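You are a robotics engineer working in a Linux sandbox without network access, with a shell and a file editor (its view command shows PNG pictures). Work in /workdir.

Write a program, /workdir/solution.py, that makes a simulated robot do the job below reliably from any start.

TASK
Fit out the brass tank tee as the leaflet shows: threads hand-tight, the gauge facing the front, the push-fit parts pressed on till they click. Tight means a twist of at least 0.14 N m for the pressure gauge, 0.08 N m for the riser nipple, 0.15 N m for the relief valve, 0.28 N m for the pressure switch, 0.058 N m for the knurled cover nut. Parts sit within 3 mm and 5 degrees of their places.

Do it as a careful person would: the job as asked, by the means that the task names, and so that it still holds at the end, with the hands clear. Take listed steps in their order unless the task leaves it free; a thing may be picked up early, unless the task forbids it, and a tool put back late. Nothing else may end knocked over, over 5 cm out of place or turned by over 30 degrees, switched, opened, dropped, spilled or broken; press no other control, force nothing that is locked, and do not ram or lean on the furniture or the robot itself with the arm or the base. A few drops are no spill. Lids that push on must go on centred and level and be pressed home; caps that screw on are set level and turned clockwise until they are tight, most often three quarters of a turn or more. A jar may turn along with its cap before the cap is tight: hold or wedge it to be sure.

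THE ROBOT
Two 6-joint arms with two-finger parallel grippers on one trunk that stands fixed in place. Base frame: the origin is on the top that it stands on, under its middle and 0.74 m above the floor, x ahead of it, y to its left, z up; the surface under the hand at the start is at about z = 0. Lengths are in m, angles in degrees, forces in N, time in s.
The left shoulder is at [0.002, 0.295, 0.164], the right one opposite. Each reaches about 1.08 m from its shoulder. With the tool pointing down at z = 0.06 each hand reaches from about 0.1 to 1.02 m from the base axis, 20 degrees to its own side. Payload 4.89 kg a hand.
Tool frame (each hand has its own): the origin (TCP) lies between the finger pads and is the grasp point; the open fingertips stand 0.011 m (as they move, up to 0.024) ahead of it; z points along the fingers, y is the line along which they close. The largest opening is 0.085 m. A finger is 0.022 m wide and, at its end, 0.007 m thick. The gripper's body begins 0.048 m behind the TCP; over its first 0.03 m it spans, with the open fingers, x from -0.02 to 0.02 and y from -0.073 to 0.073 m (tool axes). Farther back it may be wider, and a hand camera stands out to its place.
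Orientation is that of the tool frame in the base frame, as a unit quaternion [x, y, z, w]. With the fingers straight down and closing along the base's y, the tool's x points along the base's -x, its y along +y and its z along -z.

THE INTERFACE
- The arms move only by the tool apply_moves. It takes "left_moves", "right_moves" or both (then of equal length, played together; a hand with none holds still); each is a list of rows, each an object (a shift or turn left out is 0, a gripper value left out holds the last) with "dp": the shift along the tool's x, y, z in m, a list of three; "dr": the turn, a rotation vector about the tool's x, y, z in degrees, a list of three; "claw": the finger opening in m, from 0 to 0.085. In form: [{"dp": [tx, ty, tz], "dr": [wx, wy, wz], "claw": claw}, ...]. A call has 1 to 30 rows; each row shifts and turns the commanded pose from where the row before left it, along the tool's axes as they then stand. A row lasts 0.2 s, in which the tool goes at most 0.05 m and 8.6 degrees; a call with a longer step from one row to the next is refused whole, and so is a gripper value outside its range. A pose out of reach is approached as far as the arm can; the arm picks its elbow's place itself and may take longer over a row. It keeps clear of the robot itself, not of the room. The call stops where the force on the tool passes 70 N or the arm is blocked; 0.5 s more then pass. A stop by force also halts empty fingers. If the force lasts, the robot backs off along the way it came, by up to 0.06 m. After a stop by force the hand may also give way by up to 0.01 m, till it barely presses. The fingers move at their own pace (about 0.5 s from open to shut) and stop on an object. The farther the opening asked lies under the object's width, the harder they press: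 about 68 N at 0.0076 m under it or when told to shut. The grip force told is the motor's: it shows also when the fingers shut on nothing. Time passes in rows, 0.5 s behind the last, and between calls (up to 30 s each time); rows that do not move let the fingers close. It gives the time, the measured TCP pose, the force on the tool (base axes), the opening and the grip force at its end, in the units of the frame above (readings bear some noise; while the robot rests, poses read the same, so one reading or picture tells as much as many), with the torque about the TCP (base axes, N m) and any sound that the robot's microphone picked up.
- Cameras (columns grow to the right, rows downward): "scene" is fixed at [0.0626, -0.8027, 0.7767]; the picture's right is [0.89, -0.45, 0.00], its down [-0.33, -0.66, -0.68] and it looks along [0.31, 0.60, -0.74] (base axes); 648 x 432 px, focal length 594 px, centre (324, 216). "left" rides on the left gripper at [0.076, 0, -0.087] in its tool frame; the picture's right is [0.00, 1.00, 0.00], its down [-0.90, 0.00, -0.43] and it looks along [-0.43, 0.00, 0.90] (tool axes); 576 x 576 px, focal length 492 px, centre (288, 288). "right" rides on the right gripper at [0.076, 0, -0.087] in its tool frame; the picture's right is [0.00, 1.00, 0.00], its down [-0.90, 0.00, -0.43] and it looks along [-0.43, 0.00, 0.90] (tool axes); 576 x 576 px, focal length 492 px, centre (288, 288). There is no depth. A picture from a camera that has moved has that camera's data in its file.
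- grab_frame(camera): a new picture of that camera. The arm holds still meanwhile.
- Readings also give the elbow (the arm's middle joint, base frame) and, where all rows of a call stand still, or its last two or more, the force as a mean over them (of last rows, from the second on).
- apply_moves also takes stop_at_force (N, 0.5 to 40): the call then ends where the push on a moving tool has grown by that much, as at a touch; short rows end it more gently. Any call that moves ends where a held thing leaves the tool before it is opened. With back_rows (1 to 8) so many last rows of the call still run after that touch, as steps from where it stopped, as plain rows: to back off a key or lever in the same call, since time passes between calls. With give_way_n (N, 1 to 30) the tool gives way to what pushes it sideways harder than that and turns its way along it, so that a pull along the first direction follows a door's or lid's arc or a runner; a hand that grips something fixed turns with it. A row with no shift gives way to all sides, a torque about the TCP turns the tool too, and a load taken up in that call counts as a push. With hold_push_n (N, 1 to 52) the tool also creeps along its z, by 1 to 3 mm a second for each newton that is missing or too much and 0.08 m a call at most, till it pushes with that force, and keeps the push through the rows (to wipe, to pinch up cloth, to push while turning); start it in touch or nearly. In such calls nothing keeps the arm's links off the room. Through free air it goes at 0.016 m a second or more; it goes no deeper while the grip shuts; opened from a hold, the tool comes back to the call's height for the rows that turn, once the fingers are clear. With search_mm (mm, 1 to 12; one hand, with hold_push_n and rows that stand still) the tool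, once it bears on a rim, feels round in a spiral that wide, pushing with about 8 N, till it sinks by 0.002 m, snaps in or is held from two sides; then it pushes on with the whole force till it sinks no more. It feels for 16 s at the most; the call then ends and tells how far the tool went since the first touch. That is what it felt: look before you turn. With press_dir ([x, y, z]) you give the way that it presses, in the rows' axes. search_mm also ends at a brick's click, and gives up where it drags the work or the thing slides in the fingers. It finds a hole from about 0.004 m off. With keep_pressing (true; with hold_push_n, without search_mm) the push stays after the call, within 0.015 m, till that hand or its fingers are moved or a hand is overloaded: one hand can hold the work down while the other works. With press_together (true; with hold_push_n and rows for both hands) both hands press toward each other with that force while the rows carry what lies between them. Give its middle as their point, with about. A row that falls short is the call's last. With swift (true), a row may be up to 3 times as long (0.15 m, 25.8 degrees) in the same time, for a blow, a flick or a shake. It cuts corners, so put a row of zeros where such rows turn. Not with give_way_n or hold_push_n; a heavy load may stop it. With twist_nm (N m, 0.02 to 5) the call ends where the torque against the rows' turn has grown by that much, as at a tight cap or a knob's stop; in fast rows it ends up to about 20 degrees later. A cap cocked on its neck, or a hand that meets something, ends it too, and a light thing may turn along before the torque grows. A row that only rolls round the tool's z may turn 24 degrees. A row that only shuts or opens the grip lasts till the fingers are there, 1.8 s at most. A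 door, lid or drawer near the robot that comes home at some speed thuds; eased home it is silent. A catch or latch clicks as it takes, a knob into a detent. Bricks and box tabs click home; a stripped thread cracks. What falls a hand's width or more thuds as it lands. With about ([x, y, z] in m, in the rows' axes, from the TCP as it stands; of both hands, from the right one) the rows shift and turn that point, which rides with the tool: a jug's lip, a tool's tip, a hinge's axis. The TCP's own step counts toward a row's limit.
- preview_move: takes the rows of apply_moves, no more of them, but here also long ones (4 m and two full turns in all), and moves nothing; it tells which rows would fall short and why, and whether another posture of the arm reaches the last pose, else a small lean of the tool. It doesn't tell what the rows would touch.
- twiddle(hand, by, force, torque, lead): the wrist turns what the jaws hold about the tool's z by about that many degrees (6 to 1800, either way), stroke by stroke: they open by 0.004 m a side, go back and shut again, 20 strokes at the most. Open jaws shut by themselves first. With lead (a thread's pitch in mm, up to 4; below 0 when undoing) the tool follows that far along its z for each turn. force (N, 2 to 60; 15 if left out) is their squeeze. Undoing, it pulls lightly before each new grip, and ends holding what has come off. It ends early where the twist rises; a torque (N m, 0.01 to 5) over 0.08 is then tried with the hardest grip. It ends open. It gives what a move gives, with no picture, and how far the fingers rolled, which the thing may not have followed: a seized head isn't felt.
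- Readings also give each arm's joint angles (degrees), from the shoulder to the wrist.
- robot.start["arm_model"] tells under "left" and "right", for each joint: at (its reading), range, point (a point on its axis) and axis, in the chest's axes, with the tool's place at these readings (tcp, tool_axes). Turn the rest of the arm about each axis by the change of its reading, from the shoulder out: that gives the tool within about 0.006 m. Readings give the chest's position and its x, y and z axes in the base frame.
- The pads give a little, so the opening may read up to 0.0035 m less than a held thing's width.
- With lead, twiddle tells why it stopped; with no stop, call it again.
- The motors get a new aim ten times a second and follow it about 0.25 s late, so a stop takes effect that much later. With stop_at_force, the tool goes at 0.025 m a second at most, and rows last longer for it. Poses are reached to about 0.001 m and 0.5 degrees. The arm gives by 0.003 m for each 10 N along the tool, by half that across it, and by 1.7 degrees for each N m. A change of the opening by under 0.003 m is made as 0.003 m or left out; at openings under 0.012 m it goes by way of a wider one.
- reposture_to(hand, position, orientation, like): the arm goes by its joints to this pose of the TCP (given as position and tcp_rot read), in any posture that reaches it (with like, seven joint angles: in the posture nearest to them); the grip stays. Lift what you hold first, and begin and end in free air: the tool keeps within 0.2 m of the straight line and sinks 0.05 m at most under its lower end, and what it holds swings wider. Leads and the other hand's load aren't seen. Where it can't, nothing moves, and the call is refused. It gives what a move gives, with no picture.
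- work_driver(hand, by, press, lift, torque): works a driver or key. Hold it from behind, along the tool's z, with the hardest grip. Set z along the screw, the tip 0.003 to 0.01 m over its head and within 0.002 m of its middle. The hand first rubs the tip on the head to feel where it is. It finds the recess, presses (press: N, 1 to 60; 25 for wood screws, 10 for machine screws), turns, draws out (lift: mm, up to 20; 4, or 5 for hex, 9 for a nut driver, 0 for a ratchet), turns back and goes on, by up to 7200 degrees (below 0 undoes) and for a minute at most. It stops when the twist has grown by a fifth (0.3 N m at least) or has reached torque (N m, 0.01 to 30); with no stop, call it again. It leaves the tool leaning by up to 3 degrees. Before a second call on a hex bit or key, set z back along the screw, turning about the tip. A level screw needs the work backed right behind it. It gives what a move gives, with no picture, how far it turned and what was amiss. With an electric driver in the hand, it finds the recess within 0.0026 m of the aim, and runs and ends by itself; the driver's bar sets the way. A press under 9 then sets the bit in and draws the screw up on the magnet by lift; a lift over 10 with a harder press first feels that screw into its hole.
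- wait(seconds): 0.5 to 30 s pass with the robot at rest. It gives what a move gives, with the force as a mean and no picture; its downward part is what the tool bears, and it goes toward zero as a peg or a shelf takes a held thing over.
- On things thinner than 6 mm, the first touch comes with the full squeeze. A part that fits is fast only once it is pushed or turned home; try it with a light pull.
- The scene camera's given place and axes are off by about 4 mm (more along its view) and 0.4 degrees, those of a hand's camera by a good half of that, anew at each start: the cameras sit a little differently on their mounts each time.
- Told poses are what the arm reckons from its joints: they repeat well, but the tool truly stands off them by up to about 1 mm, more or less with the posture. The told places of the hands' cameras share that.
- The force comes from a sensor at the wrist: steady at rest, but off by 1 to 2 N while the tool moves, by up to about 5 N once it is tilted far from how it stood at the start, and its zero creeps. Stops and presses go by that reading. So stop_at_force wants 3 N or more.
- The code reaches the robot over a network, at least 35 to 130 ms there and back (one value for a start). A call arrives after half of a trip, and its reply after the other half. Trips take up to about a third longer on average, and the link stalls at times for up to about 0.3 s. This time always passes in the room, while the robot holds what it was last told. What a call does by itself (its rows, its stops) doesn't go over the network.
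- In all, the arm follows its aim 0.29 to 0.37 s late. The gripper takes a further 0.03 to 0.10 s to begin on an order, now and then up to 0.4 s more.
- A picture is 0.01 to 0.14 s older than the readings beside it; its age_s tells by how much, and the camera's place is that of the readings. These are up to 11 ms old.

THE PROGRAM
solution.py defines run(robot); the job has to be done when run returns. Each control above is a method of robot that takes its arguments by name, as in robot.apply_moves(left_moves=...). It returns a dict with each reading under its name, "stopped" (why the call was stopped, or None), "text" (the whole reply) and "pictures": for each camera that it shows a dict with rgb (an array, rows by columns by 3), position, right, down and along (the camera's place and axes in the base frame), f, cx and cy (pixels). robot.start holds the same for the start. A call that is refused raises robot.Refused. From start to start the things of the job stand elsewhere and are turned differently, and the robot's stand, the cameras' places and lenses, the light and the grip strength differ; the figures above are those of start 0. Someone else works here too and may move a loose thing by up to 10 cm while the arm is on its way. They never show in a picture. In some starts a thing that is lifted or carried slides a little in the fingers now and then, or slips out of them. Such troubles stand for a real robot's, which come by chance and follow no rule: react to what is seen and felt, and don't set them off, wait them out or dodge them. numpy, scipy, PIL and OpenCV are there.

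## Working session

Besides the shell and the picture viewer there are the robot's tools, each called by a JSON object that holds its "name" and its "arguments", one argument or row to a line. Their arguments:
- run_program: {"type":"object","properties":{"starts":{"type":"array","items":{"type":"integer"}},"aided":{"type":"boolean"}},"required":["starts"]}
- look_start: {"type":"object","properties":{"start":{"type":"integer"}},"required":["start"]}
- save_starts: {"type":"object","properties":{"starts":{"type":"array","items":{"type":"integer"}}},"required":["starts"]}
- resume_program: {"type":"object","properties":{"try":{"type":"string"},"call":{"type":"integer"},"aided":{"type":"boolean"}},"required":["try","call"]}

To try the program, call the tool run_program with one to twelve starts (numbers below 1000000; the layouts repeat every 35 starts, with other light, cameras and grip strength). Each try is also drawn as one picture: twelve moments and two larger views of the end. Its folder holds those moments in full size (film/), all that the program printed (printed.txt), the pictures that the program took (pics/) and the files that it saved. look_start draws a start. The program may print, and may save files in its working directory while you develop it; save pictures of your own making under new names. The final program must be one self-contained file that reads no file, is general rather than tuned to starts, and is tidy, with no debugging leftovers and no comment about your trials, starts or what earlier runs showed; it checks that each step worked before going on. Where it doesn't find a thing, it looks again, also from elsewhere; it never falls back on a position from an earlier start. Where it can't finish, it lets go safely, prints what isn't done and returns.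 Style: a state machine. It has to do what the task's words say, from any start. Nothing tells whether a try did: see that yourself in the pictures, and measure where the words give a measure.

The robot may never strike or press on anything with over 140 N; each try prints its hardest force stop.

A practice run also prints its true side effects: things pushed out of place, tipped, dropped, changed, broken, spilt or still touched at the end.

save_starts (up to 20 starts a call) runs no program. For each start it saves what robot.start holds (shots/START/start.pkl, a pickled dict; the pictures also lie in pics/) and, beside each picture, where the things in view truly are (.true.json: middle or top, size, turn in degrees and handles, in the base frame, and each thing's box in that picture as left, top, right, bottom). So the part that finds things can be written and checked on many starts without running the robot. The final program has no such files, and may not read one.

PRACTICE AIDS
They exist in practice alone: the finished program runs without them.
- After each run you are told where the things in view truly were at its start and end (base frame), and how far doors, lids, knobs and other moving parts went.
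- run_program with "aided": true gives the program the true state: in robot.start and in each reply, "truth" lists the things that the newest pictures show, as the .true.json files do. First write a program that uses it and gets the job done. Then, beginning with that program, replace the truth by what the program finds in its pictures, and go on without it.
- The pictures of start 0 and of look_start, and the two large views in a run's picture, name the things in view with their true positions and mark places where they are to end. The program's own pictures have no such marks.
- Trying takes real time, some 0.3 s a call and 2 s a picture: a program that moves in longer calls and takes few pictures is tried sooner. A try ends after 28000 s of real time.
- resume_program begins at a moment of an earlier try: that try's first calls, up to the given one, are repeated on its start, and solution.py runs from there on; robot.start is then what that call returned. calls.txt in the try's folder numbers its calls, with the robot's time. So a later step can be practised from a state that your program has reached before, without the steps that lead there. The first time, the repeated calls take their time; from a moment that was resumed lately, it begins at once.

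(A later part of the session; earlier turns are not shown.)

```bash
cd /workdir; cat dev/spy.py dev/trust.py dev/capture.py dev/off2.py; cat last.sh lg.sh; ls runs; ls runs/022*; df -h /workdir | tail -1
```

```text
# ================================================================ development logging (not part of the final program)
import pickle, time
np.set_printoptions(precision=4, suppress=True, linewidth=200)
LOG = open('log.txt', 'w'); T0 = time.time(); KNOWN = {}; PICS = []; JOB = []
TRUE = {'pressure gauge':'gauge','riser nipple':'nipple','relief valve':'relief','pressure switch':'switch','switch cover':'cover','knurled cover nut':'nut',
        'push-fit ball valve':'valve','blue pipe stub':'pipe','push-fit end cap':'cap','leaflet':'leaflet'}
def say(*a):
    LOG.write(' '.join(str(x) for x in a) + '\n'); LOG.flush()
def tr(k):
    t = KNOWN.get(k); return f"true {t['centre']} y{wrap(t['yaw'] + 90):.0f} t{t['tilt']} z{t['foot_top_z'][0]}" if t else ''
def ps(p):
    return None if p is None else f"{(p[:3, 3] * 1000).round(1)} y{heading(p):.1f} up{p[2, :3].round(2)}"
def wrapped(owner, name):
    def deco(f):
        old = owner[name] if isinstance(owner, dict) else getattr(owner, name)
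        new = lambda *a, **k: f(old, *a, **k)
        new.__name__ = name
        owner.__setitem__(name, new) if isinstance(owner, dict) else setattr(owner, name, new)
    return deco
G = globals()
@wrapped(Cell, 'call')
def _(old, cell, tool, **k):
    r = old(cell, tool, **k)
    for t in r.get('truth') or []:
        if t['name'] in TRUE: KNOWN[TRUE[t['name']]] = t
    if tool == 'apply_moves':
        h = 'left' if 'left_moves' in k else 'right'; o = {a: b for a, b in k.items() if not a.endswith('moves')}
        extra = [l for l in r['text'].split('\n') if l.startswith(('heard', 'stops so', 'the left tool', 'the right tool'))]
        if r['stopped'] or extra or 'hold_push_n' in o or 'twist_nm' in o:
            say('    .', h[0], o, f"p{r[h+'_position']} r{r[h+'_joint angles'][6]} F{r[h+'_ft_force']} M{r[h+'_moment'][2]} w{r[h+'_grip_width']}", (r['stopped'] or '').split('hand): ')[-1][:40], extra or '')
    return r
@wrapped(Picture, '__init__')
def _(old, self, hand, data=None):
    cell = hand.cell
    data = data or cell.call('grab_frame', camera=hand.name)['pictures'][hand.name]
    old(self, hand, data); self.n = len(PICS); job = JOB[0] if JOB else None
    PICS.append(dict(hand=hand.name, pic={**data, 'rgb': cv2.imencode('.jpg', data['rgb'][..., ::-1], [cv2.IMWRITE_JPEG_QUALITY, 97, cv2.IMWRITE_JPEG_SAMPLING_FACTOR, cv2.IMWRITE_JPEG_SAMPLING_FACTOR_444])[1]},
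                     reply={k: v for k, v in cell.reply.items() if k not in ('pictures', 'arm_model', 'text')}, mounts=[h.mount for h in cell.hands], known=dict(KNOWN),
                     things={k: (t.pose, t.hold) for k, t in cell.things.items()}, state=job and (job.now, job.steps and job.step.part)))
@wrapped(G, 'sightings')
def _(old, shape, rests, yaws, picture, *a):
    t = time.time(); r = old(shape, rests, yaws, picture, *a)
    name = next((k for k, s in SHAPES.items() if s is shape), 'rack')
    if r and r[0][0] > 0.15: say('    see', name, picture.n, [f'{l:.2f} {(p[:2, 3] * 1000).round().astype(int)}' for l, p in r[:3] if l > 0.15], f'{time.time() - t:.1f}s')
    return r
@wrapped(G, 'refit')
def _(old, shape, pose, picture, others, spread, slack, axes=np.eye(4)):
    p = old(shape, pose, picture, others, spread, slack, axes)
    if JOB[0].now not in ('look_around', 'find'):
        d = deviation(shift(*pose[:3, 3] - axes[:3, 3]) @ axes, p @ inverse(pose) @ shift(*pose[:3, 3] - axes[:3, 3]) @ axes)
        say('    fit', picture.n, f'L{picture.likeness(shape, p, others):.2f} c{picture.colouring(shape, p[None], others)[0]:.2f}', (d[:3] * 1000).round(1), d[3:].round(1), ps(p), tr(JOB[0].step.part))
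    return p
@wrapped(G, 'locate')
def _(old, cell, thing, *a, **k):
    r = old(cell, thing, *a, **k); say('  located', thing.name, r.n, ps(thing.pose), tr(thing.name)); return r
@wrapped(G, 'calibrate')
def _(old, hand):
    r = old(hand); d = deviation(np.eye(4), hand.mount); say('  calibrated', hand.name, (d[:3] * 1000).round(1), d[3:].round(2), ps(r)); return r
for name in [n for n, f in vars(Job).items() if callable(f) and f.__code__.co_argcount == 1 and n not in ('run', 'height')]:
    @wrapped(Job, name)
    def _(old, job, name=name):
        job.now = name; say(name, job.steps and job.step.part, job.hand and job.hand.name, f"t={job.cell.reply['t']:.0f} real={time.time() - T0:.0f}")
        try: return old(job)
        except Setback as e: say('SETBACK', name, e, job.steps and tr(job.step.part)); raise
def run(robot):
    job = Job(robot); job.now = 'start'; JOB.append(job)
    try: job.run()
    finally:
        say('END', {k: tr(k) for k in KNOWN})
        pickle.dump(dict(start={k: v for k, v in robot.start.items()}, pics=PICS), open('pics.pkl', 'wb'))
PATIENCE = 2
@wrapped(Job, 'carry')
def _(old, job):
    global HINT
    hold = job.thing.hold; keep, HINT = HINT, 0
    r = old(job); HINT = keep; job.thing.hold = hold; return r
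@wrapped(G, 'track')
def _(old, cell, thing, hand):
    global HINT
    keep, HINT = HINT, 0.05; pose = thing.pose
    old(cell, thing, hand); HINT = keep
    if JOB[0].now == 'check': thing.pose = pose
@wrapped(Job, 'insert')
def _(old, job):
    hand, step = job.hand, job.step; goal = job.goal; hand.clicked = False
    way = (goal @ job.grip)[:3, int(job.cell.things['tee'].pose[0, 3] > 0.29)]
    def note(tag):
        p = hand.measured @ job.thing.hold; say('  CAP', step.part, tag, ((p[:3, 3] - goal[:3, 3]) * 1000).round(1), 'way', way[:2].round(1), hand.reading('ft_force'))
    for off in (2.4, 1.8, 1.3, 0.8, 0.0, 0, 0) if step.joint == 'thread' else (3.2, 2.4, 1.6, 0.8, 0, 0):
        job.goal = shift(*way * off / 1000) @ goal
        job.lower(ENTRY[step.joint] - 0.005, 0.012); note(f'{off} touch'); job.goal = goal
        hand.line(shift(z=-0.03) @ hand.pose, 0.002, stop_at_force=12); note(f'{off} push')
        if step.joint == 'thread':
            if job.height() < 0.0057 and job.turn_part(-8, 1, twist_nm=0.12): return job.tighten
        elif job.height() < 0.005: return job.press if step.joint == 'push' else job.release
        if hand.line(shift(z=0.008) @ hand.pose, 0.003, stop_at_force=15): say('  CAP fast'); return job.tighten
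    return old(job)
"""Offline access to the pictures of a spied run."""
import os; os.environ['OMP_NUM_THREADS']='1'; os.environ['OPENBLAS_NUM_THREADS']='1'
import sys,pickle,glob,types,time
m=types.ModuleType('sol'); sys.modules['sol']=m
for f in sorted(glob.glob('/workdir/src/[a-h]_*.py')): exec(compile(open(f).read(),f,'exec'),m.__dict__)
globals().update({k:v for k,v in m.__dict__.items() if not k.startswith('__')})
cv2.setNumThreads(1); np.set_printoptions(precision=3,suppress=True,linewidth=180)
from meas import save
_D={}
def data(run):
    if run not in _D:
        if len(_D)>3: _D.clear()
        _D[run]=pickle.load(open(glob.glob(f'/workdir/runs/{run}/pics.pkl')[0],'rb'))
    return _D[run]
def pic(run,n,cell=None):
    d=data(run); p=d['pics'][n]; fresh=cell is None
    cell=cell or Cell(types.SimpleNamespace(start=d['start'])); cell.reply=p['reply']
    if fresh:
        for h,M in zip(cell.hands,p['mounts']): h.mount=M
        for k,(a,b) in p['things'].items(): cell.things[k].pose,cell.things[k].hold=a,b
    hand=next(h for h in cell.hands if h.name==p['hand'])
    P=Picture(hand,{**p['pic'],'rgb':cv2.imdecode(p['pic']['rgb'],1)[...,::-1]}); P.meta=p; P.tool=hand.measured
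    return cell,P
def pose_of(P,name):
    t=P.hand.cell.things[name]; return t.pose if t.hold is None else P.tool@t.hold
def crop(P,shape,poses,size=300,pad=1.4,label='',others=None,full=False):
    O=others or Shape(ROOM[:1]); uv=P.project(apply(poses[0],shape.corners)); c=(uv.min(0)+uv.max(0))/2; h=np.ptp(uv,axis=0).max()/2*pad+6
    if full or h>288: c=np.array([288,288]); h=288
    k=-size/2/h; M=np.array([[k,0,size/2-k*c[0]],[0,k,size/2-k*c[1]]]); im=cv2.warpAffine((255*(P.image/255)**.7).astype(np.uint8),M,(size,size),flags=cv2.INTER_CUBIC)
    for p,col in zip(poses,((0,255,255),(255,0,255))):
        for u in P.project(P.outline(shape,p,O)[0])@M[:,:2].T+M[:,2]:
            if 0<=u.min() and u.max()<size-2: im[int(u[1]):int(u[1])+2,int(u[0]):int(u[0])+2]=col
    cv2.putText(im,label,(2,12),0,.45,(255,255,255)); return im
if __name__=='__main__':
    size,cols=int(sys.argv[1]),int(sys.argv[2]); ims=[]
    for a in sys.argv[3:]:
        if 'start' in a: run=a; continue
        n,*k=a.split(':'); cell,P=pic(run,int(n)); name=k[0].replace('_',' ') if k and k[0] else P.meta['state'][1]; t=cell.things[name]; O=cell.scenery(t); p=pose_of(P,name)
        if p is None: ims.append(crop(P,t.shape,[shift(z=-5)],size,label=a,full=True)); continue
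        if 'r' in k[1:]: p=refit(t.shape,p,P,O,UPRIGHT if p[2,2]>.99 else TIPPED,.006)
        ims.append(crop(P,t.shape,[p],size,label=f"{a} {P.meta['state'] and P.meta['state'][0]} {P.likeness(t.shape,p,O):.2f}",others=O,full='f' in k[1:]))
    save(ims,cols)
#!/bin/bash
ls -d /workdir/runs/* | sort | tail -1
#!/bin/bash
cat ${1:-$(/workdir/last.sh)}/log.txt | sed 's/the commanded pose.*//; s/stopped in row/row/; s/(left hand)//; s/(right hand)//; s/ \[\]$//; s/, /,/g' | cut -c1-${2:-260}
002_start1
004_start0
005_start0
006_start0
007_start0
008_start0
009_start0
010_start0
011_start0
011_start1
011_start35
012_start0
012_start2
012_start35
013_start0
014_start28
014_start5
015_start5
016_start109
016_start134
016_start171
016_start28
016_start37
016_start41
016_start47
016_start5
016_start55
016_start95
017_start1
018_start1
019_start1
020_start1
021_start1
021_start21
021_start8
022_start1
022_start8
runs/022_start1:
calls.txt
film
film.png
log.txt
pics
pics.pkl
printed.txt
solution.py

runs/022_start8:
calls.txt
film
film.png
log.txt
pics
pics.pkl
printed.txt
solution.py
/dev/vda        252G  2.6G   79G   4% /
```

```bash
cd /workdir; cat runs/022*start8*/log.txt | cut -c1-220 | head -250
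```

```text
look_around gauge None t=0 real=0
    see tee 1 ['0.15 [ 552 -211]'] 1.3s
    see tee 2 ['0.57 [ 267 -102]', '0.35 [ 268 -269]'] 1.0s
    see tee 3 ['0.57 [ 268 -101]', '0.20 [ 268 -267]', '0.19 [275  59]'] 0.8s
  located tee 3 [ 267.7 -101.1    0. ] y0.3 up[0. 0. 1.] 
    see leaflet 1 ['0.27 [ 590 -286]', '0.19 [ 607 -103]', '0.19 [ 573 -216]'] 0.5s
    see leaflet 4 ['0.52 [ 579 -124]', '0.46 [570 -31]', '0.40 [ 579 -197]'] 0.8s
    see leaflet 5 ['0.58 [ 570 -191]', '0.37 [ 591 -252]', '0.21 [ 524 -111]'] 0.8s
    see leaflet 6 ['0.28 [ 580 -230]', '0.27 [ 581 -346]', '0.27 [ 533 -270]'] 0.8s
    see leaflet 2 ['0.18 [575   3]'] 0.4s
    see leaflet 10 ['0.17 [ 383 -764]'] 0.6s
    see leaflet 11 ['0.27 [ -73 -646]', '0.26 [ -47 -697]', '0.21 [ -11 -610]'] 0.5s
    see leaflet 16 ['0.17 [ 495 -181]'] 0.6s
    see leaflet 19 ['0.21 [ 208 -784]', '0.16 [ 129 -787]'] 0.5s
    see leaflet 24 ['0.21 [  82 -692]', '0.21 [ 141 -765]', '0.19 [ 157 -685]'] 0.5s
    see leaflet 27 ['0.27 [561 -27]', '0.18 [582   7]'] 0.5s
    see leaflet 28 ['0.27 [ 574 -166]', '0.20 [ 584 -243]', '0.19 [ 597 -275]'] 0.8s
    see leaflet 29 ['0.38 [ 578 -191]', '0.35 [ 576 -254]', '0.34 [ 564 -121]'] 0.7s
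    see leaflet 30 ['0.50 [ 568 -190]', '0.43 [ 573 -251]', '0.43 [ 577 -334]'] 0.7s
  located leaflet 30 [ 568.1 -190.4   -0. ] y5.3 up[ 0. -0.  1.] true [0.569, -0.19, 0.133] y5 t0 z0.0
  calibrated left [-0.3 -0.5  2.2] [ 0.06 -0.01 -0.07] [ 266.2 -100.6    0. ] y0.1 up[0. 0. 1.]
  calibrated right [-1.   1.2  1.1] [0.05 0.05 0.13] [ 266.1 -101.3    0. ] y0.0 up[-0. -0.  1.]
    see rack 0 ['0.18 [366 180]'] 0.3s
    see rack 2 ['0.18 [301 230]'] 0.4s
    see rack 16 ['0.40 [296 189]'] 0.2s
    see rack 39 ['0.47 [294 190]'] 0.7s
  located left rack 39 [294.  190.1   0. ] y0.1 up[ 0. -0.  1.] 
    see rack 7 ['0.52 [ 293 -390]'] 0.2s
    see rack 40 ['0.46 [ 296 -392]'] 0.4s
  located right rack 40 [ 296.4 -392.4    0. ] y-0.2 up[0. 0. 1.] 
    see cover 1 ['0.19 [470 -43]'] 0.4s
    see cover 2 ['0.82 [ 389 -227]'] 0.3s
    see cover 41 ['0.77 [ 389 -227]', '0.17 [ 500 -298]'] 0.4s
  located cover 41 [ 388.7 -226.7   -0. ] y152.8 up[-0.  0.  1.] true [0.389, -0.226, 0.026] y153 t0 z0.0
    see valve 0 ['0.69 [394 241]', '0.68 [394 242]', '0.66 [394 242]'] 0.6s
    see valve 42 ['0.58 [394 243]', '0.55 [394 243]', '0.54 [394 243]'] 1.1s
  located valve 42 [393.9 242.7  13.6] y6.8 up[-0.25  0.97  0.03] true [0.435, 0.234, 0.019] y0 t90 z-0.011
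    see cap 2 ['0.19 [334 316]'] 0.1s
    see cap 8 ['0.50 [326 309]'] 0.1s
    see cap 43 ['0.40 [329 308]'] 0.3s
  located cap 43 [329.5 308.5   0. ] y20.0 up[0. 0. 1.] true [0.327, 0.309, 0.016] y-173 t0 z0.0
    see nut 1 ['0.15 [ 450 -172]'] 0.4s
    see nut 7 ['0.50 [ 236 -466]'] 0.1s
    see nut 44 ['0.41 [ 237 -466]', '0.21 [  -2 -621]', '0.19 [ -12 -630]'] 0.5s
  located nut 44 [ 236.6 -466.3   -0. ] y-8.0 up[0. 0. 1.] true [0.237, -0.466, 0.008] y-32 t0 z0.0
find gauge None t=246 real=233
choose_grip gauge None t=246 real=233
pick gauge right t=246 real=233
    fit 45 L0.45 c0.67 [-0.4 -0.6 -0. ] [ 0.   0.  -0.1] [213.6 189.2  29. ] y0.0 up[-0. -0.  1.] true [0.217, 0.19, 0.067] y0 t0 z0.029
    fit 46 L0.34 c0.53 [0.1 0.5 0. ] [-0.   0.   0.2] [213.7 189.7  29. ] y0.2 up[-0. -0.  1.] true [0.217, 0.19, 0.067] y0 t0 z0.029
carry gauge right t=269 real=250
    fit 47 L0.14 c0.05 [-0.1 -0.   0. ] [ 0. -0. -0.] [265.9  24.  141.5] y0.0 up[0. 0. 1.] true [0.266, 0.023, 0.18] y0 t0 z0.142
    fit 47 L0.21 c0.39 [ 4.3  0.2 -4.5] [1.3 0.  0.3] [265.7  19.6 146. ] y-0.3 up[ 0.02 -0.    1.  ] true [0.266, 0.023, 0.18] y0 t0 z0.142
    . r {'stop_at_force': 4} p[0.2665, 0.0225, 0.1403] r-41.0 F[-0.6, 0.1, 0.0] M0.01 w0.0227 the force on the tool changed by as much 
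  CAP gauge 2.4 touch [ 0.5 -1.6  7.3] way [ 0. -1.] [-0.6, 0.1, 0.0]
    . r {'stop_at_force': 12} p[0.2667, 0.0227, 0.1403] r-41.0 F[-0.5, 0.5, -0.1] M0.01 w0.0227 the force on the tool changed by as much 
  CAP gauge 2.4 push [ 0.7 -1.2  7.3] way [ 0. -1.] [-0.5, 0.5, -0.1]
    . r {'stop_at_force': 4} p[0.2655, 0.0217, 0.1403] r-40.9 F[-0.1, 1.5, -0.2] M0.0 w0.0227 the force on the tool changed by as much 
  CAP gauge 1.8 touch [-0.5 -2.2  7.3] way [ 0. -1.] [-0.1, 1.5, -0.2]
    . r {'stop_at_force': 12} p[0.2656, 0.0218, 0.1403] r-40.9 F[-0.4, 1.1, 0.2] M0.01 w0.0227 the force on the tool changed by as much 
  CAP gauge 1.8 push [-0.4 -2.1  7.3] way [ 0. -1.] [-0.4, 1.1, 0.2]
    . r {'stop_at_force': 4} p[0.266, 0.0225, 0.1403] r-40.9 F[-0.3, 0.2, -0.3] M0.03 w0.0227 the force on the tool changed by as much 
  CAP gauge 1.3 touch [ 0.  -1.4  7.3] way [ 0. -1.] [-0.3, 0.2, -0.3]
    . r {'stop_at_force': 12} p[0.2661, 0.0226, 0.1403] r-40.9 F[-0.5, 0.4, 0.2] M0.02 w0.0227 the force on the tool changed by as much 
  CAP gauge 1.3 push [ 0.1 -1.5  7.3] way [ 0. -1.] [-0.5, 0.4, 0.2]
    . r {'stop_at_force': 4} p[0.2662, 0.0234, 0.1401] r-40.7 F[0.0, 0.9, 0.3] M0.01 w0.0227 the force on the tool changed by as much 
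  CAP gauge 0.8 touch [ 0.2 -1.3  7.1] way [ 0. -1.] [0.0, 0.9, 0.3]
    . r {'stop_at_force': 12} p[0.2662, 0.0235, 0.1401] r-40.7 F[-0.2, 1.3, 0.7] M0.01 w0.0227 the force on the tool changed by as much 
  CAP gauge 0.8 push [ 0.2 -1.   7.1] way [ 0. -1.] [-0.2, 1.3, 0.7]
    . r {'stop_at_force': 4} p[0.2665, 0.0254, 0.1362] r-41.2 F[1.1, 4.4, -2.7] M0.02 w0.0227 the force on the tool changed by as much 
  CAP gauge 0.0 touch [0.7 1.7 3.2] way [ 0. -1.] [1.1, 4.4, -2.7]
    . r {'stop_at_force': 12} p[0.2665, 0.0254, 0.1362] r-41.2 F[0.9, 4.0, 0.1] M0.02 w0.0227 the force on the tool changed by as much 
  CAP gauge 0.0 push [0.7 1.7 3.2] way [ 0. -1.] [0.9, 4.0, 0.1]
    . r {'twist_nm': 0.12} p[0.2665, 0.0254, 0.1362] r-44.4 F[-0.1, 1.0, 0.0] M0.05 w0.0231 the torque grew by the amount asked; the 
tighten gauge right t=301 real=285
    . r {'twist_nm': 0.28} p[0.2655, 0.0248, 0.1355] r166.3 F[-3.3, -1.6, -1.9] M0.04 w0.0231  
    . r {'twist_nm': 0.28} p[0.2661, 0.0243, 0.1349] r166.4 F[-1.3, -1.8, -0.1] M0.04 w0.0227  
    . r {'twist_nm': 0.28} p[0.2653, 0.0248, 0.1345] r165.9 F[-2.6, -2.4, 1.1] M0.04 w0.0227  
    . r {'twist_nm': 0.28} p[0.2662, 0.0242, 0.1332] r166.2 F[0.4, -2.3, -1.1] M0.04 w0.0227  
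    . r {'twist_nm': 0.28} p[0.2656, 0.0254, 0.1325] r165.6 F[0.3, 0.5, -0.2] M0.02 w0.0227  
    . r {'twist_nm': 0.28} p[0.2661, 0.0253, 0.1319] r88.8 F[0.3, 0.2, -0.7] M0.03 w0.0227  
    . r {'twist_nm': 0.28} p[0.2662, 0.025, 0.1317] r139.3 F[0.7, 0.7, -0.4] M-0.02 w0.0231 the torque grew by the amount asked; the 
release gauge right t=377 real=352
check gauge right t=380 real=354
    fit 48 L0.41 c0.58 [-1.6  0.3  0. ] [-0.   0.   1.4] [264.4  24.3  72. ] y0.9 up[0. 0. 1.] true [0.267, 0.025, 0.11] y1 t0 z0.072
find nipple right t=380 real=354
choose_grip nipple right t=380 real=354
pick nipple right t=380 real=355
    fit 49 L0.51 c0.31 [ 2.  -0.3  0. ] [-0. -0.  0.] [296.  189.7   6. ] y0.1 up[ 0. -0.  1.] true [0.296, 0.19, 0.057] y0 t0 z0.006
    fit 50 L0.60 c0.60 [-0.7 -0.3  0. ] [-0. -0.  0.] [295.3 189.4   6. ] y0.2 up[ 0. -0.  1.] true [0.296, 0.19, 0.057] y0 t0 z0.006
carry nipple right t=396 real=368
    fit 51 L0.59 c0.43 [-1.5  0.2  0.4] [-0. -0. -0.] [265.8 -59.5 141.7] y45.1 up[0. 0. 1.] true [0.266, -0.059, 0.193] y45 t0 z0.142
    fit 51 L0.62 c0.46 [-1.8  0.2  0.1] [-0.  -0.5 -0. ] [265.7 -59.3 142. ] y45.1 up[0.01 0.01 1.  ] true [0.266, -0.059, 0.193] y45 t0 z0.142
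    . r {'stop_at_force': 4} p[0.2671, -0.0628, 0.1672] r-64.0 F[-0.3, 1.6, -0.7] M0.01 w0.0136 the force on the tool changed by as much 
  CAP nipple 2.4 touch [ 0.7 -2.3  7.2] way [ 0.3 -1. ] [-0.3, 1.6, -0.7]
    . r {'stop_at_force': 12} p[0.2664, -0.062, 0.1644] r-64.0 F[1.1, 5.4, -0.2] M-0.01 w0.0136 the force on the tool changed by as much 
  CAP nipple 2.4 push [ 0.1 -0.9  4.4] way [ 0.3 -1. ] [1.1, 5.4, -0.2]
    . r {'twist_nm': 0.12} p[0.2665, -0.0619, 0.1644] r-66.8 F[-0.1, 1.7, -0.2] M0.04 w0.0136 the torque grew by the amount asked; the 
tighten nipple right t=409 real=383
    . r {'twist_nm': 0.16} p[0.2665, -0.0586, 0.1636] r150.6 F[-1.1, 12.2, -5.5] M0.03 w0.0136  
    . r {'twist_nm': 0.16} p[0.267, -0.0588, 0.1635] r166.3 F[-0.2, 12.1, -5.5] M0.02 w0.0136  
    . r {'twist_nm': 0.16} p[0.266, -0.0604, 0.1631] r55.3 F[-3.2, 6.8, -0.2] M0.01 w0.0136  
    . r {'twist_nm': 0.16} p[0.266, -0.0604, 0.1627] r166.0 F[-2.0, 6.9, -0.4] M0.02 w0.0136  
    . r {'twist_nm': 0.16} p[0.2659, -0.0604, 0.1611] r55.3 F[0.0, 6.1, 0.0] M0.02 w0.0136  
    . r {'twist_nm': 0.16} p[0.2659, -0.0604, 0.1606] r165.8 F[0.4, 5.1, -0.2] M0.03 w0.0136  
    . r {'twist_nm': 0.16} p[0.2659, -0.0605, 0.1602] r-29.8 F[0.2, 1.2, -3.0] M-0.02 w0.0133  
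    . r {'twist_nm': 0.16} p[0.2658, -0.0603, 0.16] r12.8 F[-1.1, 0.6, -0.1] M-0.13 w0.0133 the torque grew by the amount asked; the 
release nipple right t=474 real=447
check nipple right t=478 real=449
    fit 52 L0.62 c0.77 [-1.7 -0.3 -0. ] [-0. -0. -0.] [264.3 -61.2  72. ] y52.3 up[ 0. -0.  1.] true [0.266, -0.06, 0.122] y50 t0 z0.072
find relief right t=478 real=451
choose_grip relief right t=478 real=451
pick relief left t=478 real=451
    fit 53 L0.37 c0.19 [ 2.  -0.1  0. ] [ 0.  -0.  -0.4] [375.9 190.1  29. ] y-0.2 up[ 0. -0.  1.] true [0.373, 0.19, 0.067] y0 t0 z0.029
    fit 54 L0.42 c0.60 [-0.3  0.1  0. ] [-0.   0.  -2.7] [375.6 190.2  29. ] y-3.0 up[ 0. -0.  1.] true [0.373, 0.19, 0.067] y0 t0 z0.029
carry relief left t=491 real=464
    fit 55 L0.41 c0.43 [-0.2  0.2  0.6] [ 0.  -0.  -1.2] [ 266.  -145.5  142.8] y1.1 up[-0. -0.  1.] true [0.263, -0.146, 0.18] y-1 t0 z0.143
    fit 55 L0.45 c0.42 [-1.   0.2  2.5] [-0.   0.2 -1.5] [ 266.9 -145.5  140.9] y1.4 up[-0.01 -0.    1.  ] true [0.263, -0.146, 0.18] y-1 t0 z0.143
    . l {'stop_at_force': 4} p[0.2633, -0.1456, 0.1595] r57.2 F[0.0, -0.3, -1.5] M0.02 w0.0252 the force on the tool changed by as much 
  CAP relief 2.4 touch [-2.9  0.2  8.5] way [-1. -0.] [0.0, -0.3, -1.5]
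    . l {'stop_at_force': 12} p[0.2634, -0.1458, 0.1594] r57.2 F[0.1, -0.2, 0.6] M0.01 w0.0252 the force on the tool changed by as much 
  CAP relief 2.4 push [-2.8 -0.   8.4] way [-1. -0.] [0.1, -0.2, 0.6]
    . l {'stop_at_force': 4} p[0.2648, -0.1454, 0.1591] r57.7 F[-0.1, -1.2, -1.4] M0.0 w0.0252 the force on the tool changed by as much 
  CAP relief 1.8 touch [-1.1  0.7  8.1] way [-1. -0.] [-0.1, -1.2, -1.4]
    . l {'stop_at_force': 12} p[0.2648, -0.1456, 0.1571] r57.6 F[0.5, 0.1, 0.9] M-0.01 w0.0248 the force on the tool changed by as much 
  CAP relief 1.8 push [-1.4  0.2  6.1] way [-1. -0.] [0.5, 0.1, 0.9]
    . l {'stop_at_force': 4} p[0.2651, -0.1451, 0.1572] r57.1 F[1.3, 3.9, -1.5] M0.02 w0.0252 the force on the tool changed by as much 
  CAP relief 1.3 touch [-1.1  0.8  6.2] way [-1. -0.] [1.3, 3.9, -1.5]
    . l {'stop_at_force': 12} p[0.2651, -0.145, 0.1572] r57.0 F[0.4, 0.8, 0.7] M-0.01 w0.0252 the force on the tool changed by as much 
  CAP relief 1.3 push [-1.1  0.9  6.2] way [-1. -0.] [0.4, 0.8, 0.7]
    . l {'stop_at_force': 4} p[0.2651, -0.1451, 0.1582] r57.2 F[1.0, 3.6, -3.9] M0.01 w0.0248 the force on the tool changed by as much 
  CAP relief 0.8 touch [-0.9  1.3  7.2] way [-1. -0.] [1.0, 3.6, -3.9]
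    . l {'stop_at_force': 12} p[0.2651, -0.1451, 0.1582] r57.2 F[0.2, 3.1, -1.6] M0.0 w0.0248 the force on the tool changed by as much 
  CAP relief 0.8 push [-0.9  1.5  7.2] way [-1. -0.] [0.2, 3.1, -1.6]
    . l {'stop_at_force': 4} p[0.2667, -0.1475, 0.1612] r57.4 F[0.2, -0.4, -1.6] M0.01 w0.0248 the force on the tool changed by as much 
  CAP relief 0.0 touch [ 0.4 -2.2 10.2] way [-1. -0.] [0.2, -0.4, -1.6]
    . l {'stop_at_force': 12} p[0.2667, -0.1476, 0.161] r57.4 F[0.0, 0.0, 0.3] M0.01 w0.0248 the force on the tool changed by as much 
  CAP relief 0.0 push [ 0.5 -2.3 10. ] way [-1. -0.] [0.0, 0.0, 0.3]
    . l {'stop_at_force': 4} p[0.265, -0.1449, 0.1587] r57.1 F[-2.1, 3.0, -3.6] M0.03 w0.0252 the force on the tool changed by as much 
  CAP relief 0 touch [-1.2  1.3  7.7] way [-1. -0.] [-2.1, 3.0, -3.6]
    . l {'stop_at_force': 12} p[0.265, -0.1449, 0.1587] r57.1 F[-0.3, 0.1, 0.2] M0.02 w0.0252 the force on the tool changed by as much 
  CAP relief 0 push [-1.2  1.3  7.7] way [-1. -0.] [-0.3, 0.1, 0.2]
    . l {'stop_at_force': 4} p[0.2671, -0.1473, 0.1618] r57.0 F[0.3, -0.4, -1.4] M0.02 w0.0252 the force on the tool changed by as much 
  CAP relief 0 touch [ 0.8 -1.1 10.8] way [-1. -0.] [0.3, -0.4, -1.4]
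    . l {'stop_at_force': 12} p[0.2671, -0.1473, 0.1615] r57.1 F[0.3, 0.0, 0.8] M0.02 w0.0252 the force on the tool changed by as much 
  CAP relief 0 push [ 0.8 -1.1 10.5] way [-1. -0.] [0.3, 0.0, 0.8]
insert relief left t=541 real=527
    . l {'stop_at_force': 4} p[0.2652, -0.1452, 0.1607] r57.5 F[-1.4, 1.5, -1.4] M0.01 w0.0252 the force on the tool changed by as much 
    . l {'hold_push_n': 8, 'search_mm': 4} p[0.2627, -0.1455, 0.1593] r58.3 F[-0.8, -0.4, 0.6] M0.01 w0.0248 it sank and bears again, or is held from ['the left tool went since the first touch: [-0.0026, -0.0002, 0.0003]
    . l {'twist_nm': 0.12} p[0.2627, -0.145, 0.1593] r68.4 F[-1.3, -1.2, 0.4] M0.01 w0.0248  
    . l {'stop_at_force': 4} p[0.2667, -0.1452, 0.1619] r57.1 F[0.1, -0.3, -1.3] M0.0 w0.0248 the force on the tool changed by as much 
    . l {'hold_push_n': 8, 'search_mm': 4} p[0.2649, -0.1448, 0.159] r57.3 F[-0.8, -1.3, -2.5] M0.0 w0.0248 it sank and bears again, or is held from ['the left tool went since the first touch: [-0.002, 0.0004, -0.0027]']
    . l {'twist_nm': 0.12} p[0.2649, -0.1449, 0.159] r60.4 F[-0.4, -0.4, -3.0] M0.01 w0.0248 the torque grew by the amount asked; the 
tighten relief left t=568 real=560
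    . l {'twist_nm': 0.3} p[0.2668, -0.1455, 0.158] r-158.5 F[5.8, -3.1, -6.5] M0.03 w0.0248  
    . l {'twist_nm': 0.3} p[0.2667, -0.1456, 0.1579] r-166.2 F[6.2, -2.8, -6.2] M0.05 w0.0248  
    . l {'twist_nm': 0.3} p[0.2663, -0.1448, 0.1572] r-87.5 F[0.3, 3.1, 0.1] M0.03 w0.0248  
    . l {'twist_nm': 0.3} p[0.2663, -0.1451, 0.1568] r-166.1 F[0.0, -0.9, -1.8] M-0.01 w0.0248  
    . l {'twist_nm': 0.3} p[0.2667, -0.1445, 0.1555] r-87.3 F[-0.5, 3.1, 0.1] M0.05 w0.0248  
    . l {'twist_nm': 0.3} p[0.2667, -0.1456, 0.1551] r-166.3 F[2.3, -2.3, -0.4] M0.03 w0.0248  
    . l {'twist_nm': 0.3} p[0.2662, -0.145, 0.1552] r-72.6 F[0.2, 4.1, 0.3] M0.04 w0.0252  
    . l {'twist_nm': 0.3} p[0.266, -0.1452, 0.155] r-123.3 F[-0.3, 0.4, 0.1] M-0.27 w0.0252 the torque grew by the amount asked; the 
release relief left t=634 real=620
check relief left t=636 real=621
    fit 56 L0.37 c0.34 [ 0.4  0.4 -0. ] [0. 0. 0.] [ 266.6 -145.5   72. ] y-1.0 up[0. 0. 1.] true [0.263, -0.145, 0.109] y0 t0 z0.072
find switch left t=636 real=622
choose_grip switch left t=636 real=622
pick switch left t=636 real=622
    fit 57 L0.49 c0.87 [-0.2  2.  -0. ] [ 0.  -0.  -0.6] [ 246.1 -390.2   20. ] y-0.8 up[0. 0. 1.] true [0.246, -0.39, 0.064] y0 t0 z0.02
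    fit 58 L0.43 c0.67 [ 0.1 -0.4 -0. ] [-0.   0.   0.1] [ 246.1 -390.6   20. ] y-0.8 up[-0.  0.  1.] true [0.246, -0.39, 0.064] y0 t0 z0.02
carry switch left t=652 real=635
    fit 59 L0.41 c0.66 [-0.2  0.3  0.7] [-0. -0.  0.] [267.3 -61.2 233.7] y-0.0 up[0. 0. 1.] true [0.267, -0.06, 0.278] y0 t0 z0.234
    fit 59 L0.43 c0.64 [ 0.7 -0.2  0. ] [ 0.4  1.4 -0.1] [266.8 -60.3 234.4] y0.1 up[-0.01  0.03  1.  ] true [0.267, -0.06, 0.278] y0 t0 z0.234
    . l {'stop_at_force': 4} p[0.2663, -0.0601, 0.2214] r-38.1 F[-0.2, -1.7, -2.6] M0.01 w0.0458 the force on the tool changed by as much 
  CAP switch 2.4 touch [0.2 1.  8.4] way [-0.  1.] [-0.2, -1.7, -2.6]
    . l {'stop_at_force': 12} p[0.2661, -0.0607, 0.2184] r-38.2 F[-2.0, -4.6, -3.0] M0.01 w0.0458 the force on the tool changed by as much 
  CAP switch 2.4 push [ 0.  -0.   5.4] way [-0.  1.] [-2.0, -4.6, -3.0]
    . l {'twist_nm': 0.12} p[0.2662, -0.0608, 0.2184] r-34.9 F[-1.0, -0.8, -2.7] M0.08 w0.0458 the torque grew by the amount asked; the 
tighten switch left t=666 real=650
    . l {'twist_nm': 0.56} p[0.2655, -0.0594, 0.2178] r-166.2 F[-2.4, 3.5, -1.7] M0.08 w0.0458  
    . l {'twist_nm': 0.56} p[0.2657, -0.0601, 0.2177] r-166.0 F[0.4, 3.0, 0.1] M0.07 w0.0458  
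    . l {'twist_nm': 0.56} p[0.2659, -0.0597, 0.2164] r-165.7 F[-2.9, 0.0, -1.6] M0.03 w0.0458  
    . l {'twist_nm': 0.56} p[0.2663, -0.0601, 0.2161] r-165.7 F[0.2, -1.1, 0.1] M0.01 w0.0458  
    . l {'twist_nm': 0.56} p[0.2663, -0.0605, 0.216] r-166.1 F[0.9, 2.9, 0.9] M0.07 w0.0458  
    . l {'twist_nm': 0.56} p[0.2661, -0.0603, 0.2147] r-165.8 F[2.9, -1.5, 0.2] M0.09 w0.0458  
    . l {'twist_nm': 0.56} p[0.2662, -0.0604, 0.2148] r-43.2 F[0.3, -0.7, 0.7] M0.01 w0.0458 the torque grew by the amount asked; the 
release switch left t=759 real=744
check switch left t=762 real=747
    fit 60 L0.35 c0.25 [ 0.1  0.3 -0. ] [ 0.  -0.   0.8] [266.1 -60.6 164. ] y-3.7 up[0. 0. 1.] true [0.266, -0.06, 0.208] y-5 t0 z0.164
find cover left t=762 real=748
choose_grip cover left t=762 real=748
pick cover left t=762 real=748
    fit 61 L0.73 c0.95 [ 0.3 -0.3 -0. ] [ 0.  -0.  -0.2] [ 389. -227.   -0.] y152.6 up[-0.  0.  1.] true [0.389, -0.226, 0.026] y153 t0 z0.0
    fit 62 L0.50 c0.91 [ 0.8  0.4 -0. ] [-0.   0.   0.2] [ 389.8 -226.5   -0. ] y152.7 up[-0.  0.  1.] true [0.389, -0.226, 0.026] y153 t0 z0.0
carry cover left t=775 real=762
    fit 63 L0.46 c0.72 [-0.5  1.   3.2] [ 0.  -0.1  0. ] [267.  -61.2 258.1] y175.5 up[ 0. -0.  1.] true [0.266, -0.062, 0.282] y176 t0 z0.256
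    fit 63 L0.74 c0.72 [-1.7  0.1  6.3] [ 0.1 -0.1 -0.1] [266.  -62.3 255. ] y175.6 up[0. 0. 1.] true [0.266, -0.062, 0.282] y176 t0 z0.256
    . l {'stop_at_force': 4} p[0.2666, -0.0582, 0.242] r-42.8 F[0.4, -0.6, 0.8] M0.02 w0.056 the force on the tool changed by as much 
  CAP cover 3.2 touch [0.5 2.7 5. ] way [0.1 1. ] [0.4, -0.6, 0.8]
    . l {'stop_at_force': 12} p[0.2667, -0.0583, 0.242] r-42.8 F[-0.1, -0.5, 1.3] M0.02 w0.056 the force on the tool changed by as much 
  CAP cover 3.2 push [0.6 2.5 5. ] way [0.1 1. ] [-0.1, -0.5, 1.3]
release cover left t=788 real=780
check cover left t=790 real=783
    fit 64 L0.41 c0.33 [ 0.2  0.9 -0. ] [-0.  -0.  -0.4] [266.3 -60.  192. ] y175.1 up[-0.  0.  1.] true [0.266, -0.059, 0.218] y175 t0 z0.192
find nut left t=790 real=784
choose_grip nut left t=790 real=784
pick nut right t=790 real=784
    fit 65 L0.44 c0.30 [-0.4  0.9 -0. ] [ 0. -0.  0.] [ 236.2 -465.4   -0. ] y-8.0 up[0. 0. 1.] true [0.237, -0.466, 0.008] y-32 t0 z0.0
    fit 66 L0.42 c0.73 [-0.1 -0.2 -0. ] [ 0.  -0.  -3.1] [ 236.1 -465.6   -0. ] y-11.1 up[0. 0. 1.] true [0.237, -0.466, 0.008] y-32 t0 z0.0
carry nut right t=805 real=798
    fit 67 L0.36 c0.46 [-0.1  0.   0.2] [-0.  0.  0.] [ 346.8 -540.6   68.7] y30.1 up[-0.  0.  1.] true [0.347, -0.541, 0.077] y9 t0 z0.069
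    fit 67 L0.62 c0.56 [-2.4  0.2  6.1] [0.  4.1 0. ] [ 345.5 -539.7   62.5] y30.0 up[-0.04  0.06  1.  ] true [0.347, -0.541, 0.077] y9 t0 z0.069
set_down nut right t=807 real=801
    . r {'stop_at_force': 4} p[0.3573, -0.5467, 0.0264] r-9.9 F[1.0, -0.8, 0.7] M0.02 w0.0161 the force on the tool changed by as much 
    fit 68 L0.45 c0.40 [-0.3 -0.  -0. ] [0. 0. 0.] [ 346.4 -540.8    0. ] y30.0 up[-0.  0.  1.] true [0.346, -0.54, 0.008] y9 t0 z0.0
find nut right t=815 real=810
choose_grip nut right t=815 real=810
pick nut right t=815 real=810
    fit 69 L0.49 c0.54 [ 0.2  0.5 -0. ] [ 0.  0. -0.] [ 346.7 -540.4    0. ] y30.0 up[-0.  0.  1.] true [0.346, -0.54, 0.008] y9 t0 z0.0
    fit 70 L0.43 c0.70 [-0.6  0.4 -0. ] [-0.  0. -0.] [ 346. -540.   -0.] y30.0 up[-0.  0.  1.] true [0.346, -0.54, 0.008] y9 t0 z0.0
carry nut right t=827 real=821
    fit 71 L0.25 c0.15 [-0.3 -0.  -0.1] [-0.  0.  0.] [266.  -61.7 317.6] y175.5 up[-0.  0.  1.] true [0.266, -0.062, 0.326] y154 t0 z0.318
    fit 71 L0.47 c0.29 [-3.3  0.4  5.7] [-0.1  3.8 -0. ] [264.3 -59.2 311.7] y175.5 up[-0.03  0.06  1.  ] true [0.266, -0.062, 0.326] y154 t0 z0.318
    . r {'stop_at_force': 4} p[0.2671, -0.0626, 0.278] r-74.4 F[0.4, 0.5, -0.1] M0.02 w0.0161 the force on the tool changed by as much 
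  CAP nut 2.4 touch [ 1.1 -1.7  5. ] way [ 0.4 -0.9] [0.4, 0.5, -0.1]
    . r {'stop_at_force': 12} p[0.2674, -0.0625, 0.278] r-74.4 F[-0.3, 0.5, 0.4] M0.0 w0.0161 the force on the tool changed by as much 
  CAP nut 2.4 push [ 1.4 -1.6  5. ] way [ 0.4 -0.9] [-0.3, 0.5, 0.4]
    . r {'twist_nm': 0.12} p[0.2673, -0.0636, 0.2779] r-82.5 F[0.2, 0.4, -0.5] M0.0 w0.0161  
    . r {'stop_at_force': 4} p[0.2666, -0.0631, 0.2779] r-74.8 F[-0.7, 0.2, 0.0] M0.01 w0.0161 the force on the tool changed by as much 
  CAP nut 1.8 touch [ 0.5 -2.1  4.9] way [ 0.4 -0.9] [-0.7, 0.2, 0.0]
    . r {'stop_at_force': 12} p[0.2668, -0.0628, 0.2777] r-74.8 F[-0.7, 0.7, 0.4] M0.01 w0.0161 the force on the tool changed by as much 
  CAP nut 1.8 push [ 0.6 -1.8  4.7] way [ 0.4 -0.9] [-0.7, 0.7, 0.4]
    . r {'twist_nm': 0.12} p[0.2668, -0.0632, 0.2779] r-82.6 F[0.3, 0.4, -0.1] M0.02 w0.0161  
    . r {'stop_at_force': 4} p[0.2669, -0.0624, 0.2771] r-74.4 F[0.1, 1.3, -0.1] M0.01 w0.0161 the force on the tool changed by as much 
  CAP nut 1.3 touch [ 0.7 -1.4  4.1] way [ 0.4 -0.9] [0.1, 1.3, -0.1]
    . r {'stop_at_force': 12} p[0.2668, -0.0617, 0.2743] r-74.4 F[-0.6, 1.1, 0.6] M0.02 w0.0157 the force on the tool changed by as much 
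  CAP nut 1.3 push [ 0.7 -0.6  1.3] way [ 0.4 -0.9] [-0.6, 1.1, 0.6]
    . r {'twist_nm': 0.12} p[0.2671, -0.0622, 0.2744] r-82.4 F[0.6, 4.1, -0.2] M-0.01 w0.015  
    . r {'stop_at_force': 4} p[0.267, -0.0619, 0.2745] r-74.6 F[0.2, 0.7, -0.5] M0.01 w0.0147 the force on the tool changed by as much 
  CAP nut 0.8 touch [ 0.9 -1.2  1.5] way [ 0.4 -0.9] [0.2, 0.7, -0.5]
    . r {'stop_at_force': 12} p[0.267, -0.062, 0.2745] r-74.6 F[0.1, 1.4, -0.1] M0.02 w0.0147 the force on the tool changed by as much 
  CAP nut 0.8 push [ 0.9 -1.3  1.5] way [ 0.4 -0.9] [0.1, 1.4, -0.1]
    . r {'twist_nm': 0.12} p[0.2669, -0.0622, 0.2745] r-77.8 F[0.2, 1.7, -0.9] M0.02 w0.0147 the torque grew by the amount asked; the 
tighten nut right t=870 real=872
    . r {'twist_nm': 0.16} p[0.2662, -0.0587, 0.2739] r142.5 F[0.0, 15.5, -5.2] M0.01 w0.0147  
    . r {'twist_nm': 0.16} p[0.2672, -0.0591, 0.2738] r166.0 F[0.0, 11.4, -5.2] M0.0 w0.0147  
    . r {'twist_nm': 0.16} p[0.2664, -0.0603, 0.2731] r55.1 F[-2.5, 5.5, -0.4] M0.01 w0.0157  
    . r {'twist_nm': 0.16} p[0.2662, -0.0604, 0.2729] r165.8 F[-3.2, 2.1, -0.8] M0.0 w0.0157  
    . r {'twist_nm': 0.16} p[0.2662, -0.0603, 0.2726] r-68.0 F[-1.3, 1.3, -0.7] M0.01 w0.0157  
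    . r {'twist_nm': 0.16} p[0.2662, -0.0602, 0.2725] r2.1 F[-4.8, 2.4, -0.5] M0.01 w0.0157  
```

```bash
cd /workdir; tail -22 runs/022_start8/log.txt | cut -c1-900; python dev/off2.py 400 4 022_start8 45 46 47 48 53 54 55 56 57 58 59 60
```

```text
    . r {'twist_nm': 0.16} p[0.2672, -0.0591, 0.2738] r166.0 F[0.0, 11.4, -5.2] M0.0 w0.0147  
    . r {'twist_nm': 0.16} p[0.2664, -0.0603, 0.2731] r55.1 F[-2.5, 5.5, -0.4] M0.01 w0.0157  
    . r {'twist_nm': 0.16} p[0.2662, -0.0604, 0.2729] r165.8 F[-3.2, 2.1, -0.8] M0.0 w0.0157  
    . r {'twist_nm': 0.16} p[0.2662, -0.0603, 0.2726] r-68.0 F[-1.3, 1.3, -0.7] M0.01 w0.0157  
    . r {'twist_nm': 0.16} p[0.2662, -0.0602, 0.2725] r2.1 F[-4.8, 2.4, -0.5] M0.01 w0.0157  
    . r {'twist_nm': 0.16} p[0.2659, -0.0603, 0.272] r72.0 F[-3.9, 4.7, 0.0] M0.03 w0.0157  
    . r {'twist_nm': 0.16} p[0.2659, -0.0602, 0.2719] r142.2 F[-1.3, 4.0, -0.6] M0.01 w0.0157  
    . r {'twist_nm': 0.16} p[0.2662, -0.0602, 0.2719] r165.9 F[-3.3, 4.2, -0.9] M0.01 w0.0157  
    . r {'twist_nm': 0.16} p[0.2655, -0.06, 0.2713] r-95.9 F[-0.3, 0.3, 0.0] M0.01 w0.0147  
    . r {'twist_nm': 0.16} p[0.2662, -0.0597, 0.2712] r-25.8 F[-1.0, 0.6, -0.8] M0.03 w0.0147  
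    . r {'twist_nm': 0.16} p[0.2661, -0.0601, 0.2709] r44.0 F[3.9, -0.6, -0.1] M0.01 w0.0147  
    . r {'twist_nm': 0.16} p[0.266, -0.06, 0.2708] r114.3 F[1.7, -4.2, -0.4] M0.0 w0.0147  
SETBACK tighten it did not come tight true [0.266, -0.06, 0.254] y39 t0 z0.246
recover nut right t=965 real=986
find nut None t=968 real=988
choose_grip nut None t=968 real=988
pick nut right t=968 real=988
    fit 72 L0.00 c-1.00 [ 0.4 -0.4  0. ] [0. 0. 0.] [ 346.4 -540.4   -0. ] y30.0 up[-0.  0.  1.] true [0.266, -0.06, 0.254] y39 t0 z0.246
SETBACK pick the nut is no longer where it was true [0.266, -0.06, 0.254] y39 t0 z0.246
recover nut right t=974 real=992
finish nut None t=977 real=994
END {'cover': 'true [0.266, -0.06, 0.218] y176 t0 z0.192', 'gauge': 'true [0.267, 0.025, 0.11] y1 t0 z0.072', 'relief': 'true [0.263, -0.145, 0.109] y0 t0 z0.072', 'nipple': 'true [0.266, -0.06, 0.122] y45 t0 z0.072', 'switch': 'true [0.266, -0.06, 0.208] y-4 t0 z0.164', 'nut': 'true [0.266, -0.06, 0.254] y39 t0 z0.246', 'valve': 'true [0.435, 0.234, 0.019] y0 t90 z-0.011', 'pipe': 'true [0.361, -0.39, 0.061] y0 t0 z0.006', 'cap': 'true [0.327, 0.309, 0.016] y-173 t0 z0.0', 'leaflet': 'true [0.569, -0.19, 0.133] y5 t0 z0.0'}
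```

View /workdir/viz/m.png

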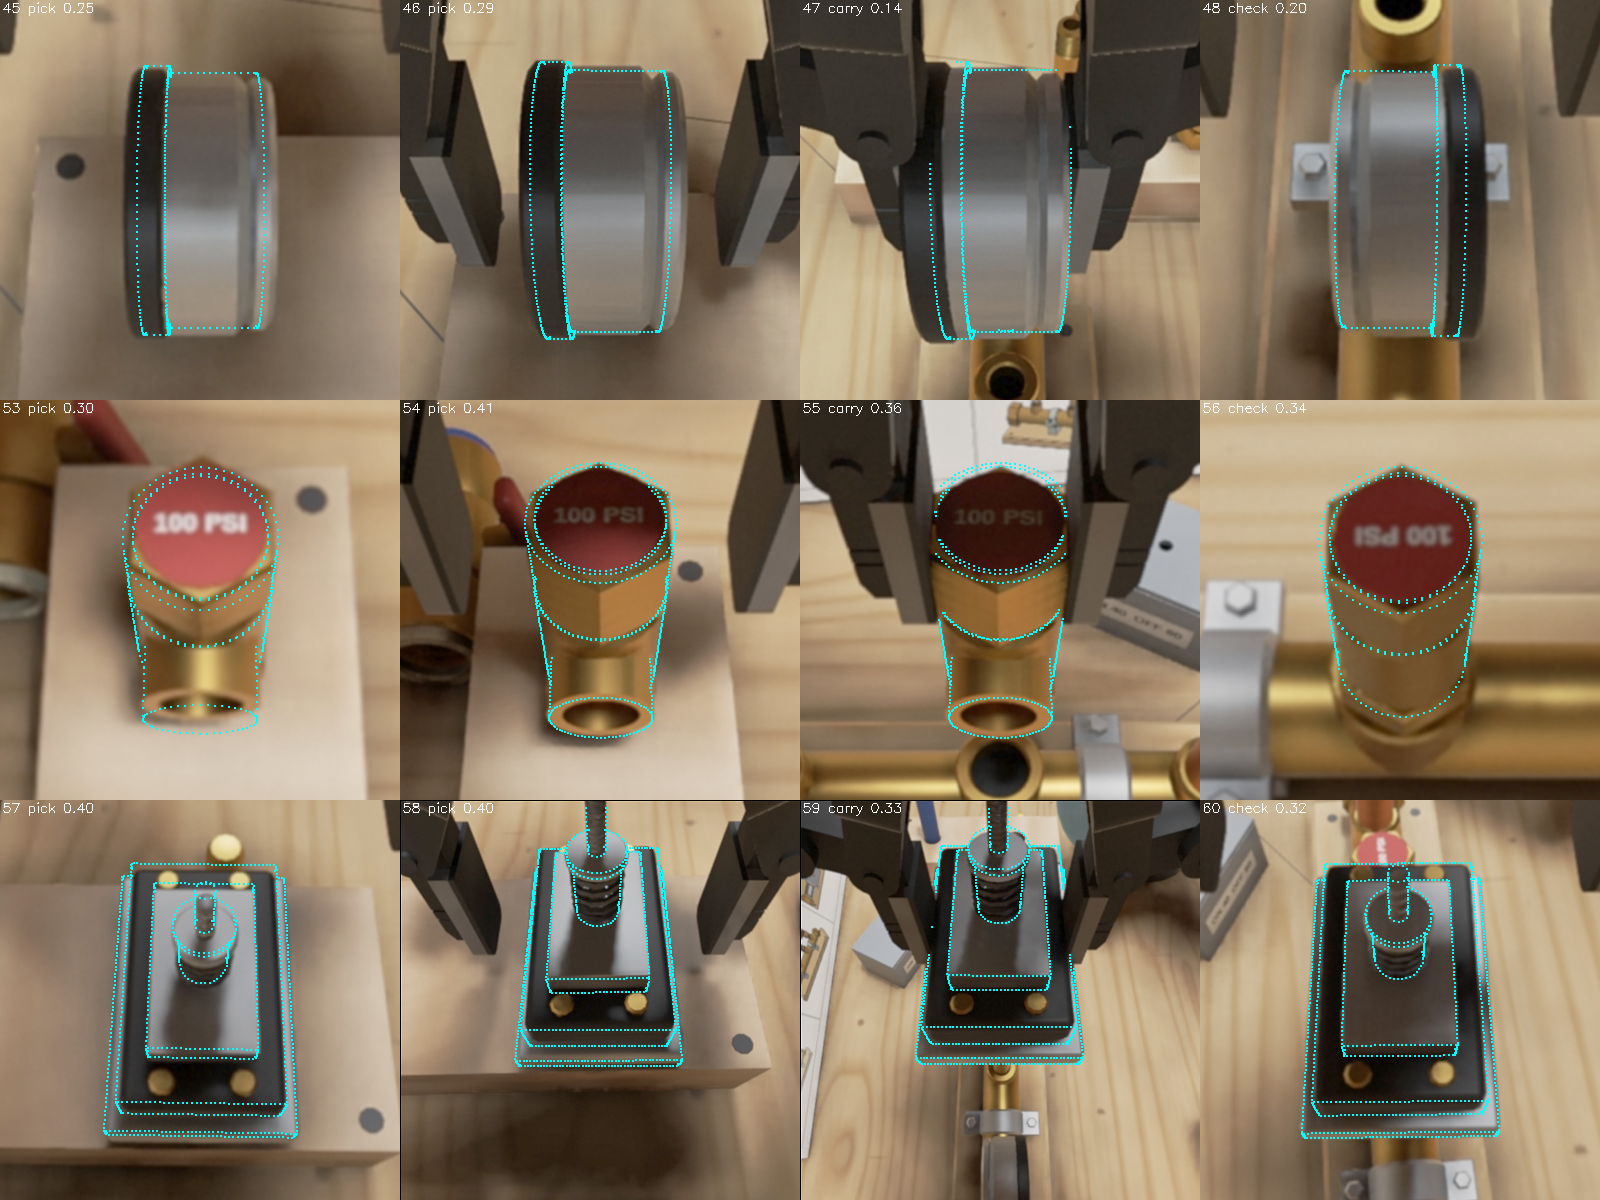

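```bash
cd /workdir; grep -l -i nut runs/0{0,1}*/{log,printed}.txt 2>/dev/null; for r in 012_start0 012_start2 012_start35 013_start0; do echo == $r; ls runs/$r | tr '\n' ' '; done; grep -n -i -A16 "nut" runs/012_start2/log.txt | sed 's/the commanded pose.*//' | cut -c1-230 | head -60
```

```text
runs/004_start0/printed.txt
runs/013_start0/log.txt
== 012_start0
calls.txt film.png g1.pkl g1.png log.txt printed.txt solution.py == 012_start2
calls.txt film.png g1.pkl g1.png log.txt printed.txt solution.py == 012_start35
calls.txt film.png g1.pkl g1.png log.txt printed.txt solution.py == 013_start0
c0.pkl c0.png c00.pkl c00.png c1.pkl c1.png c2.pkl c2.png c3.pkl c3.png calls.txt film.png log.txt n0.pkl n0.png n00.pkl n00.png n1.pkl n1.png printed.txt solution.py v0.pkl v0.png v00.pkl v00.png v1.pkl v1.png v2.pkl v2.png 
```

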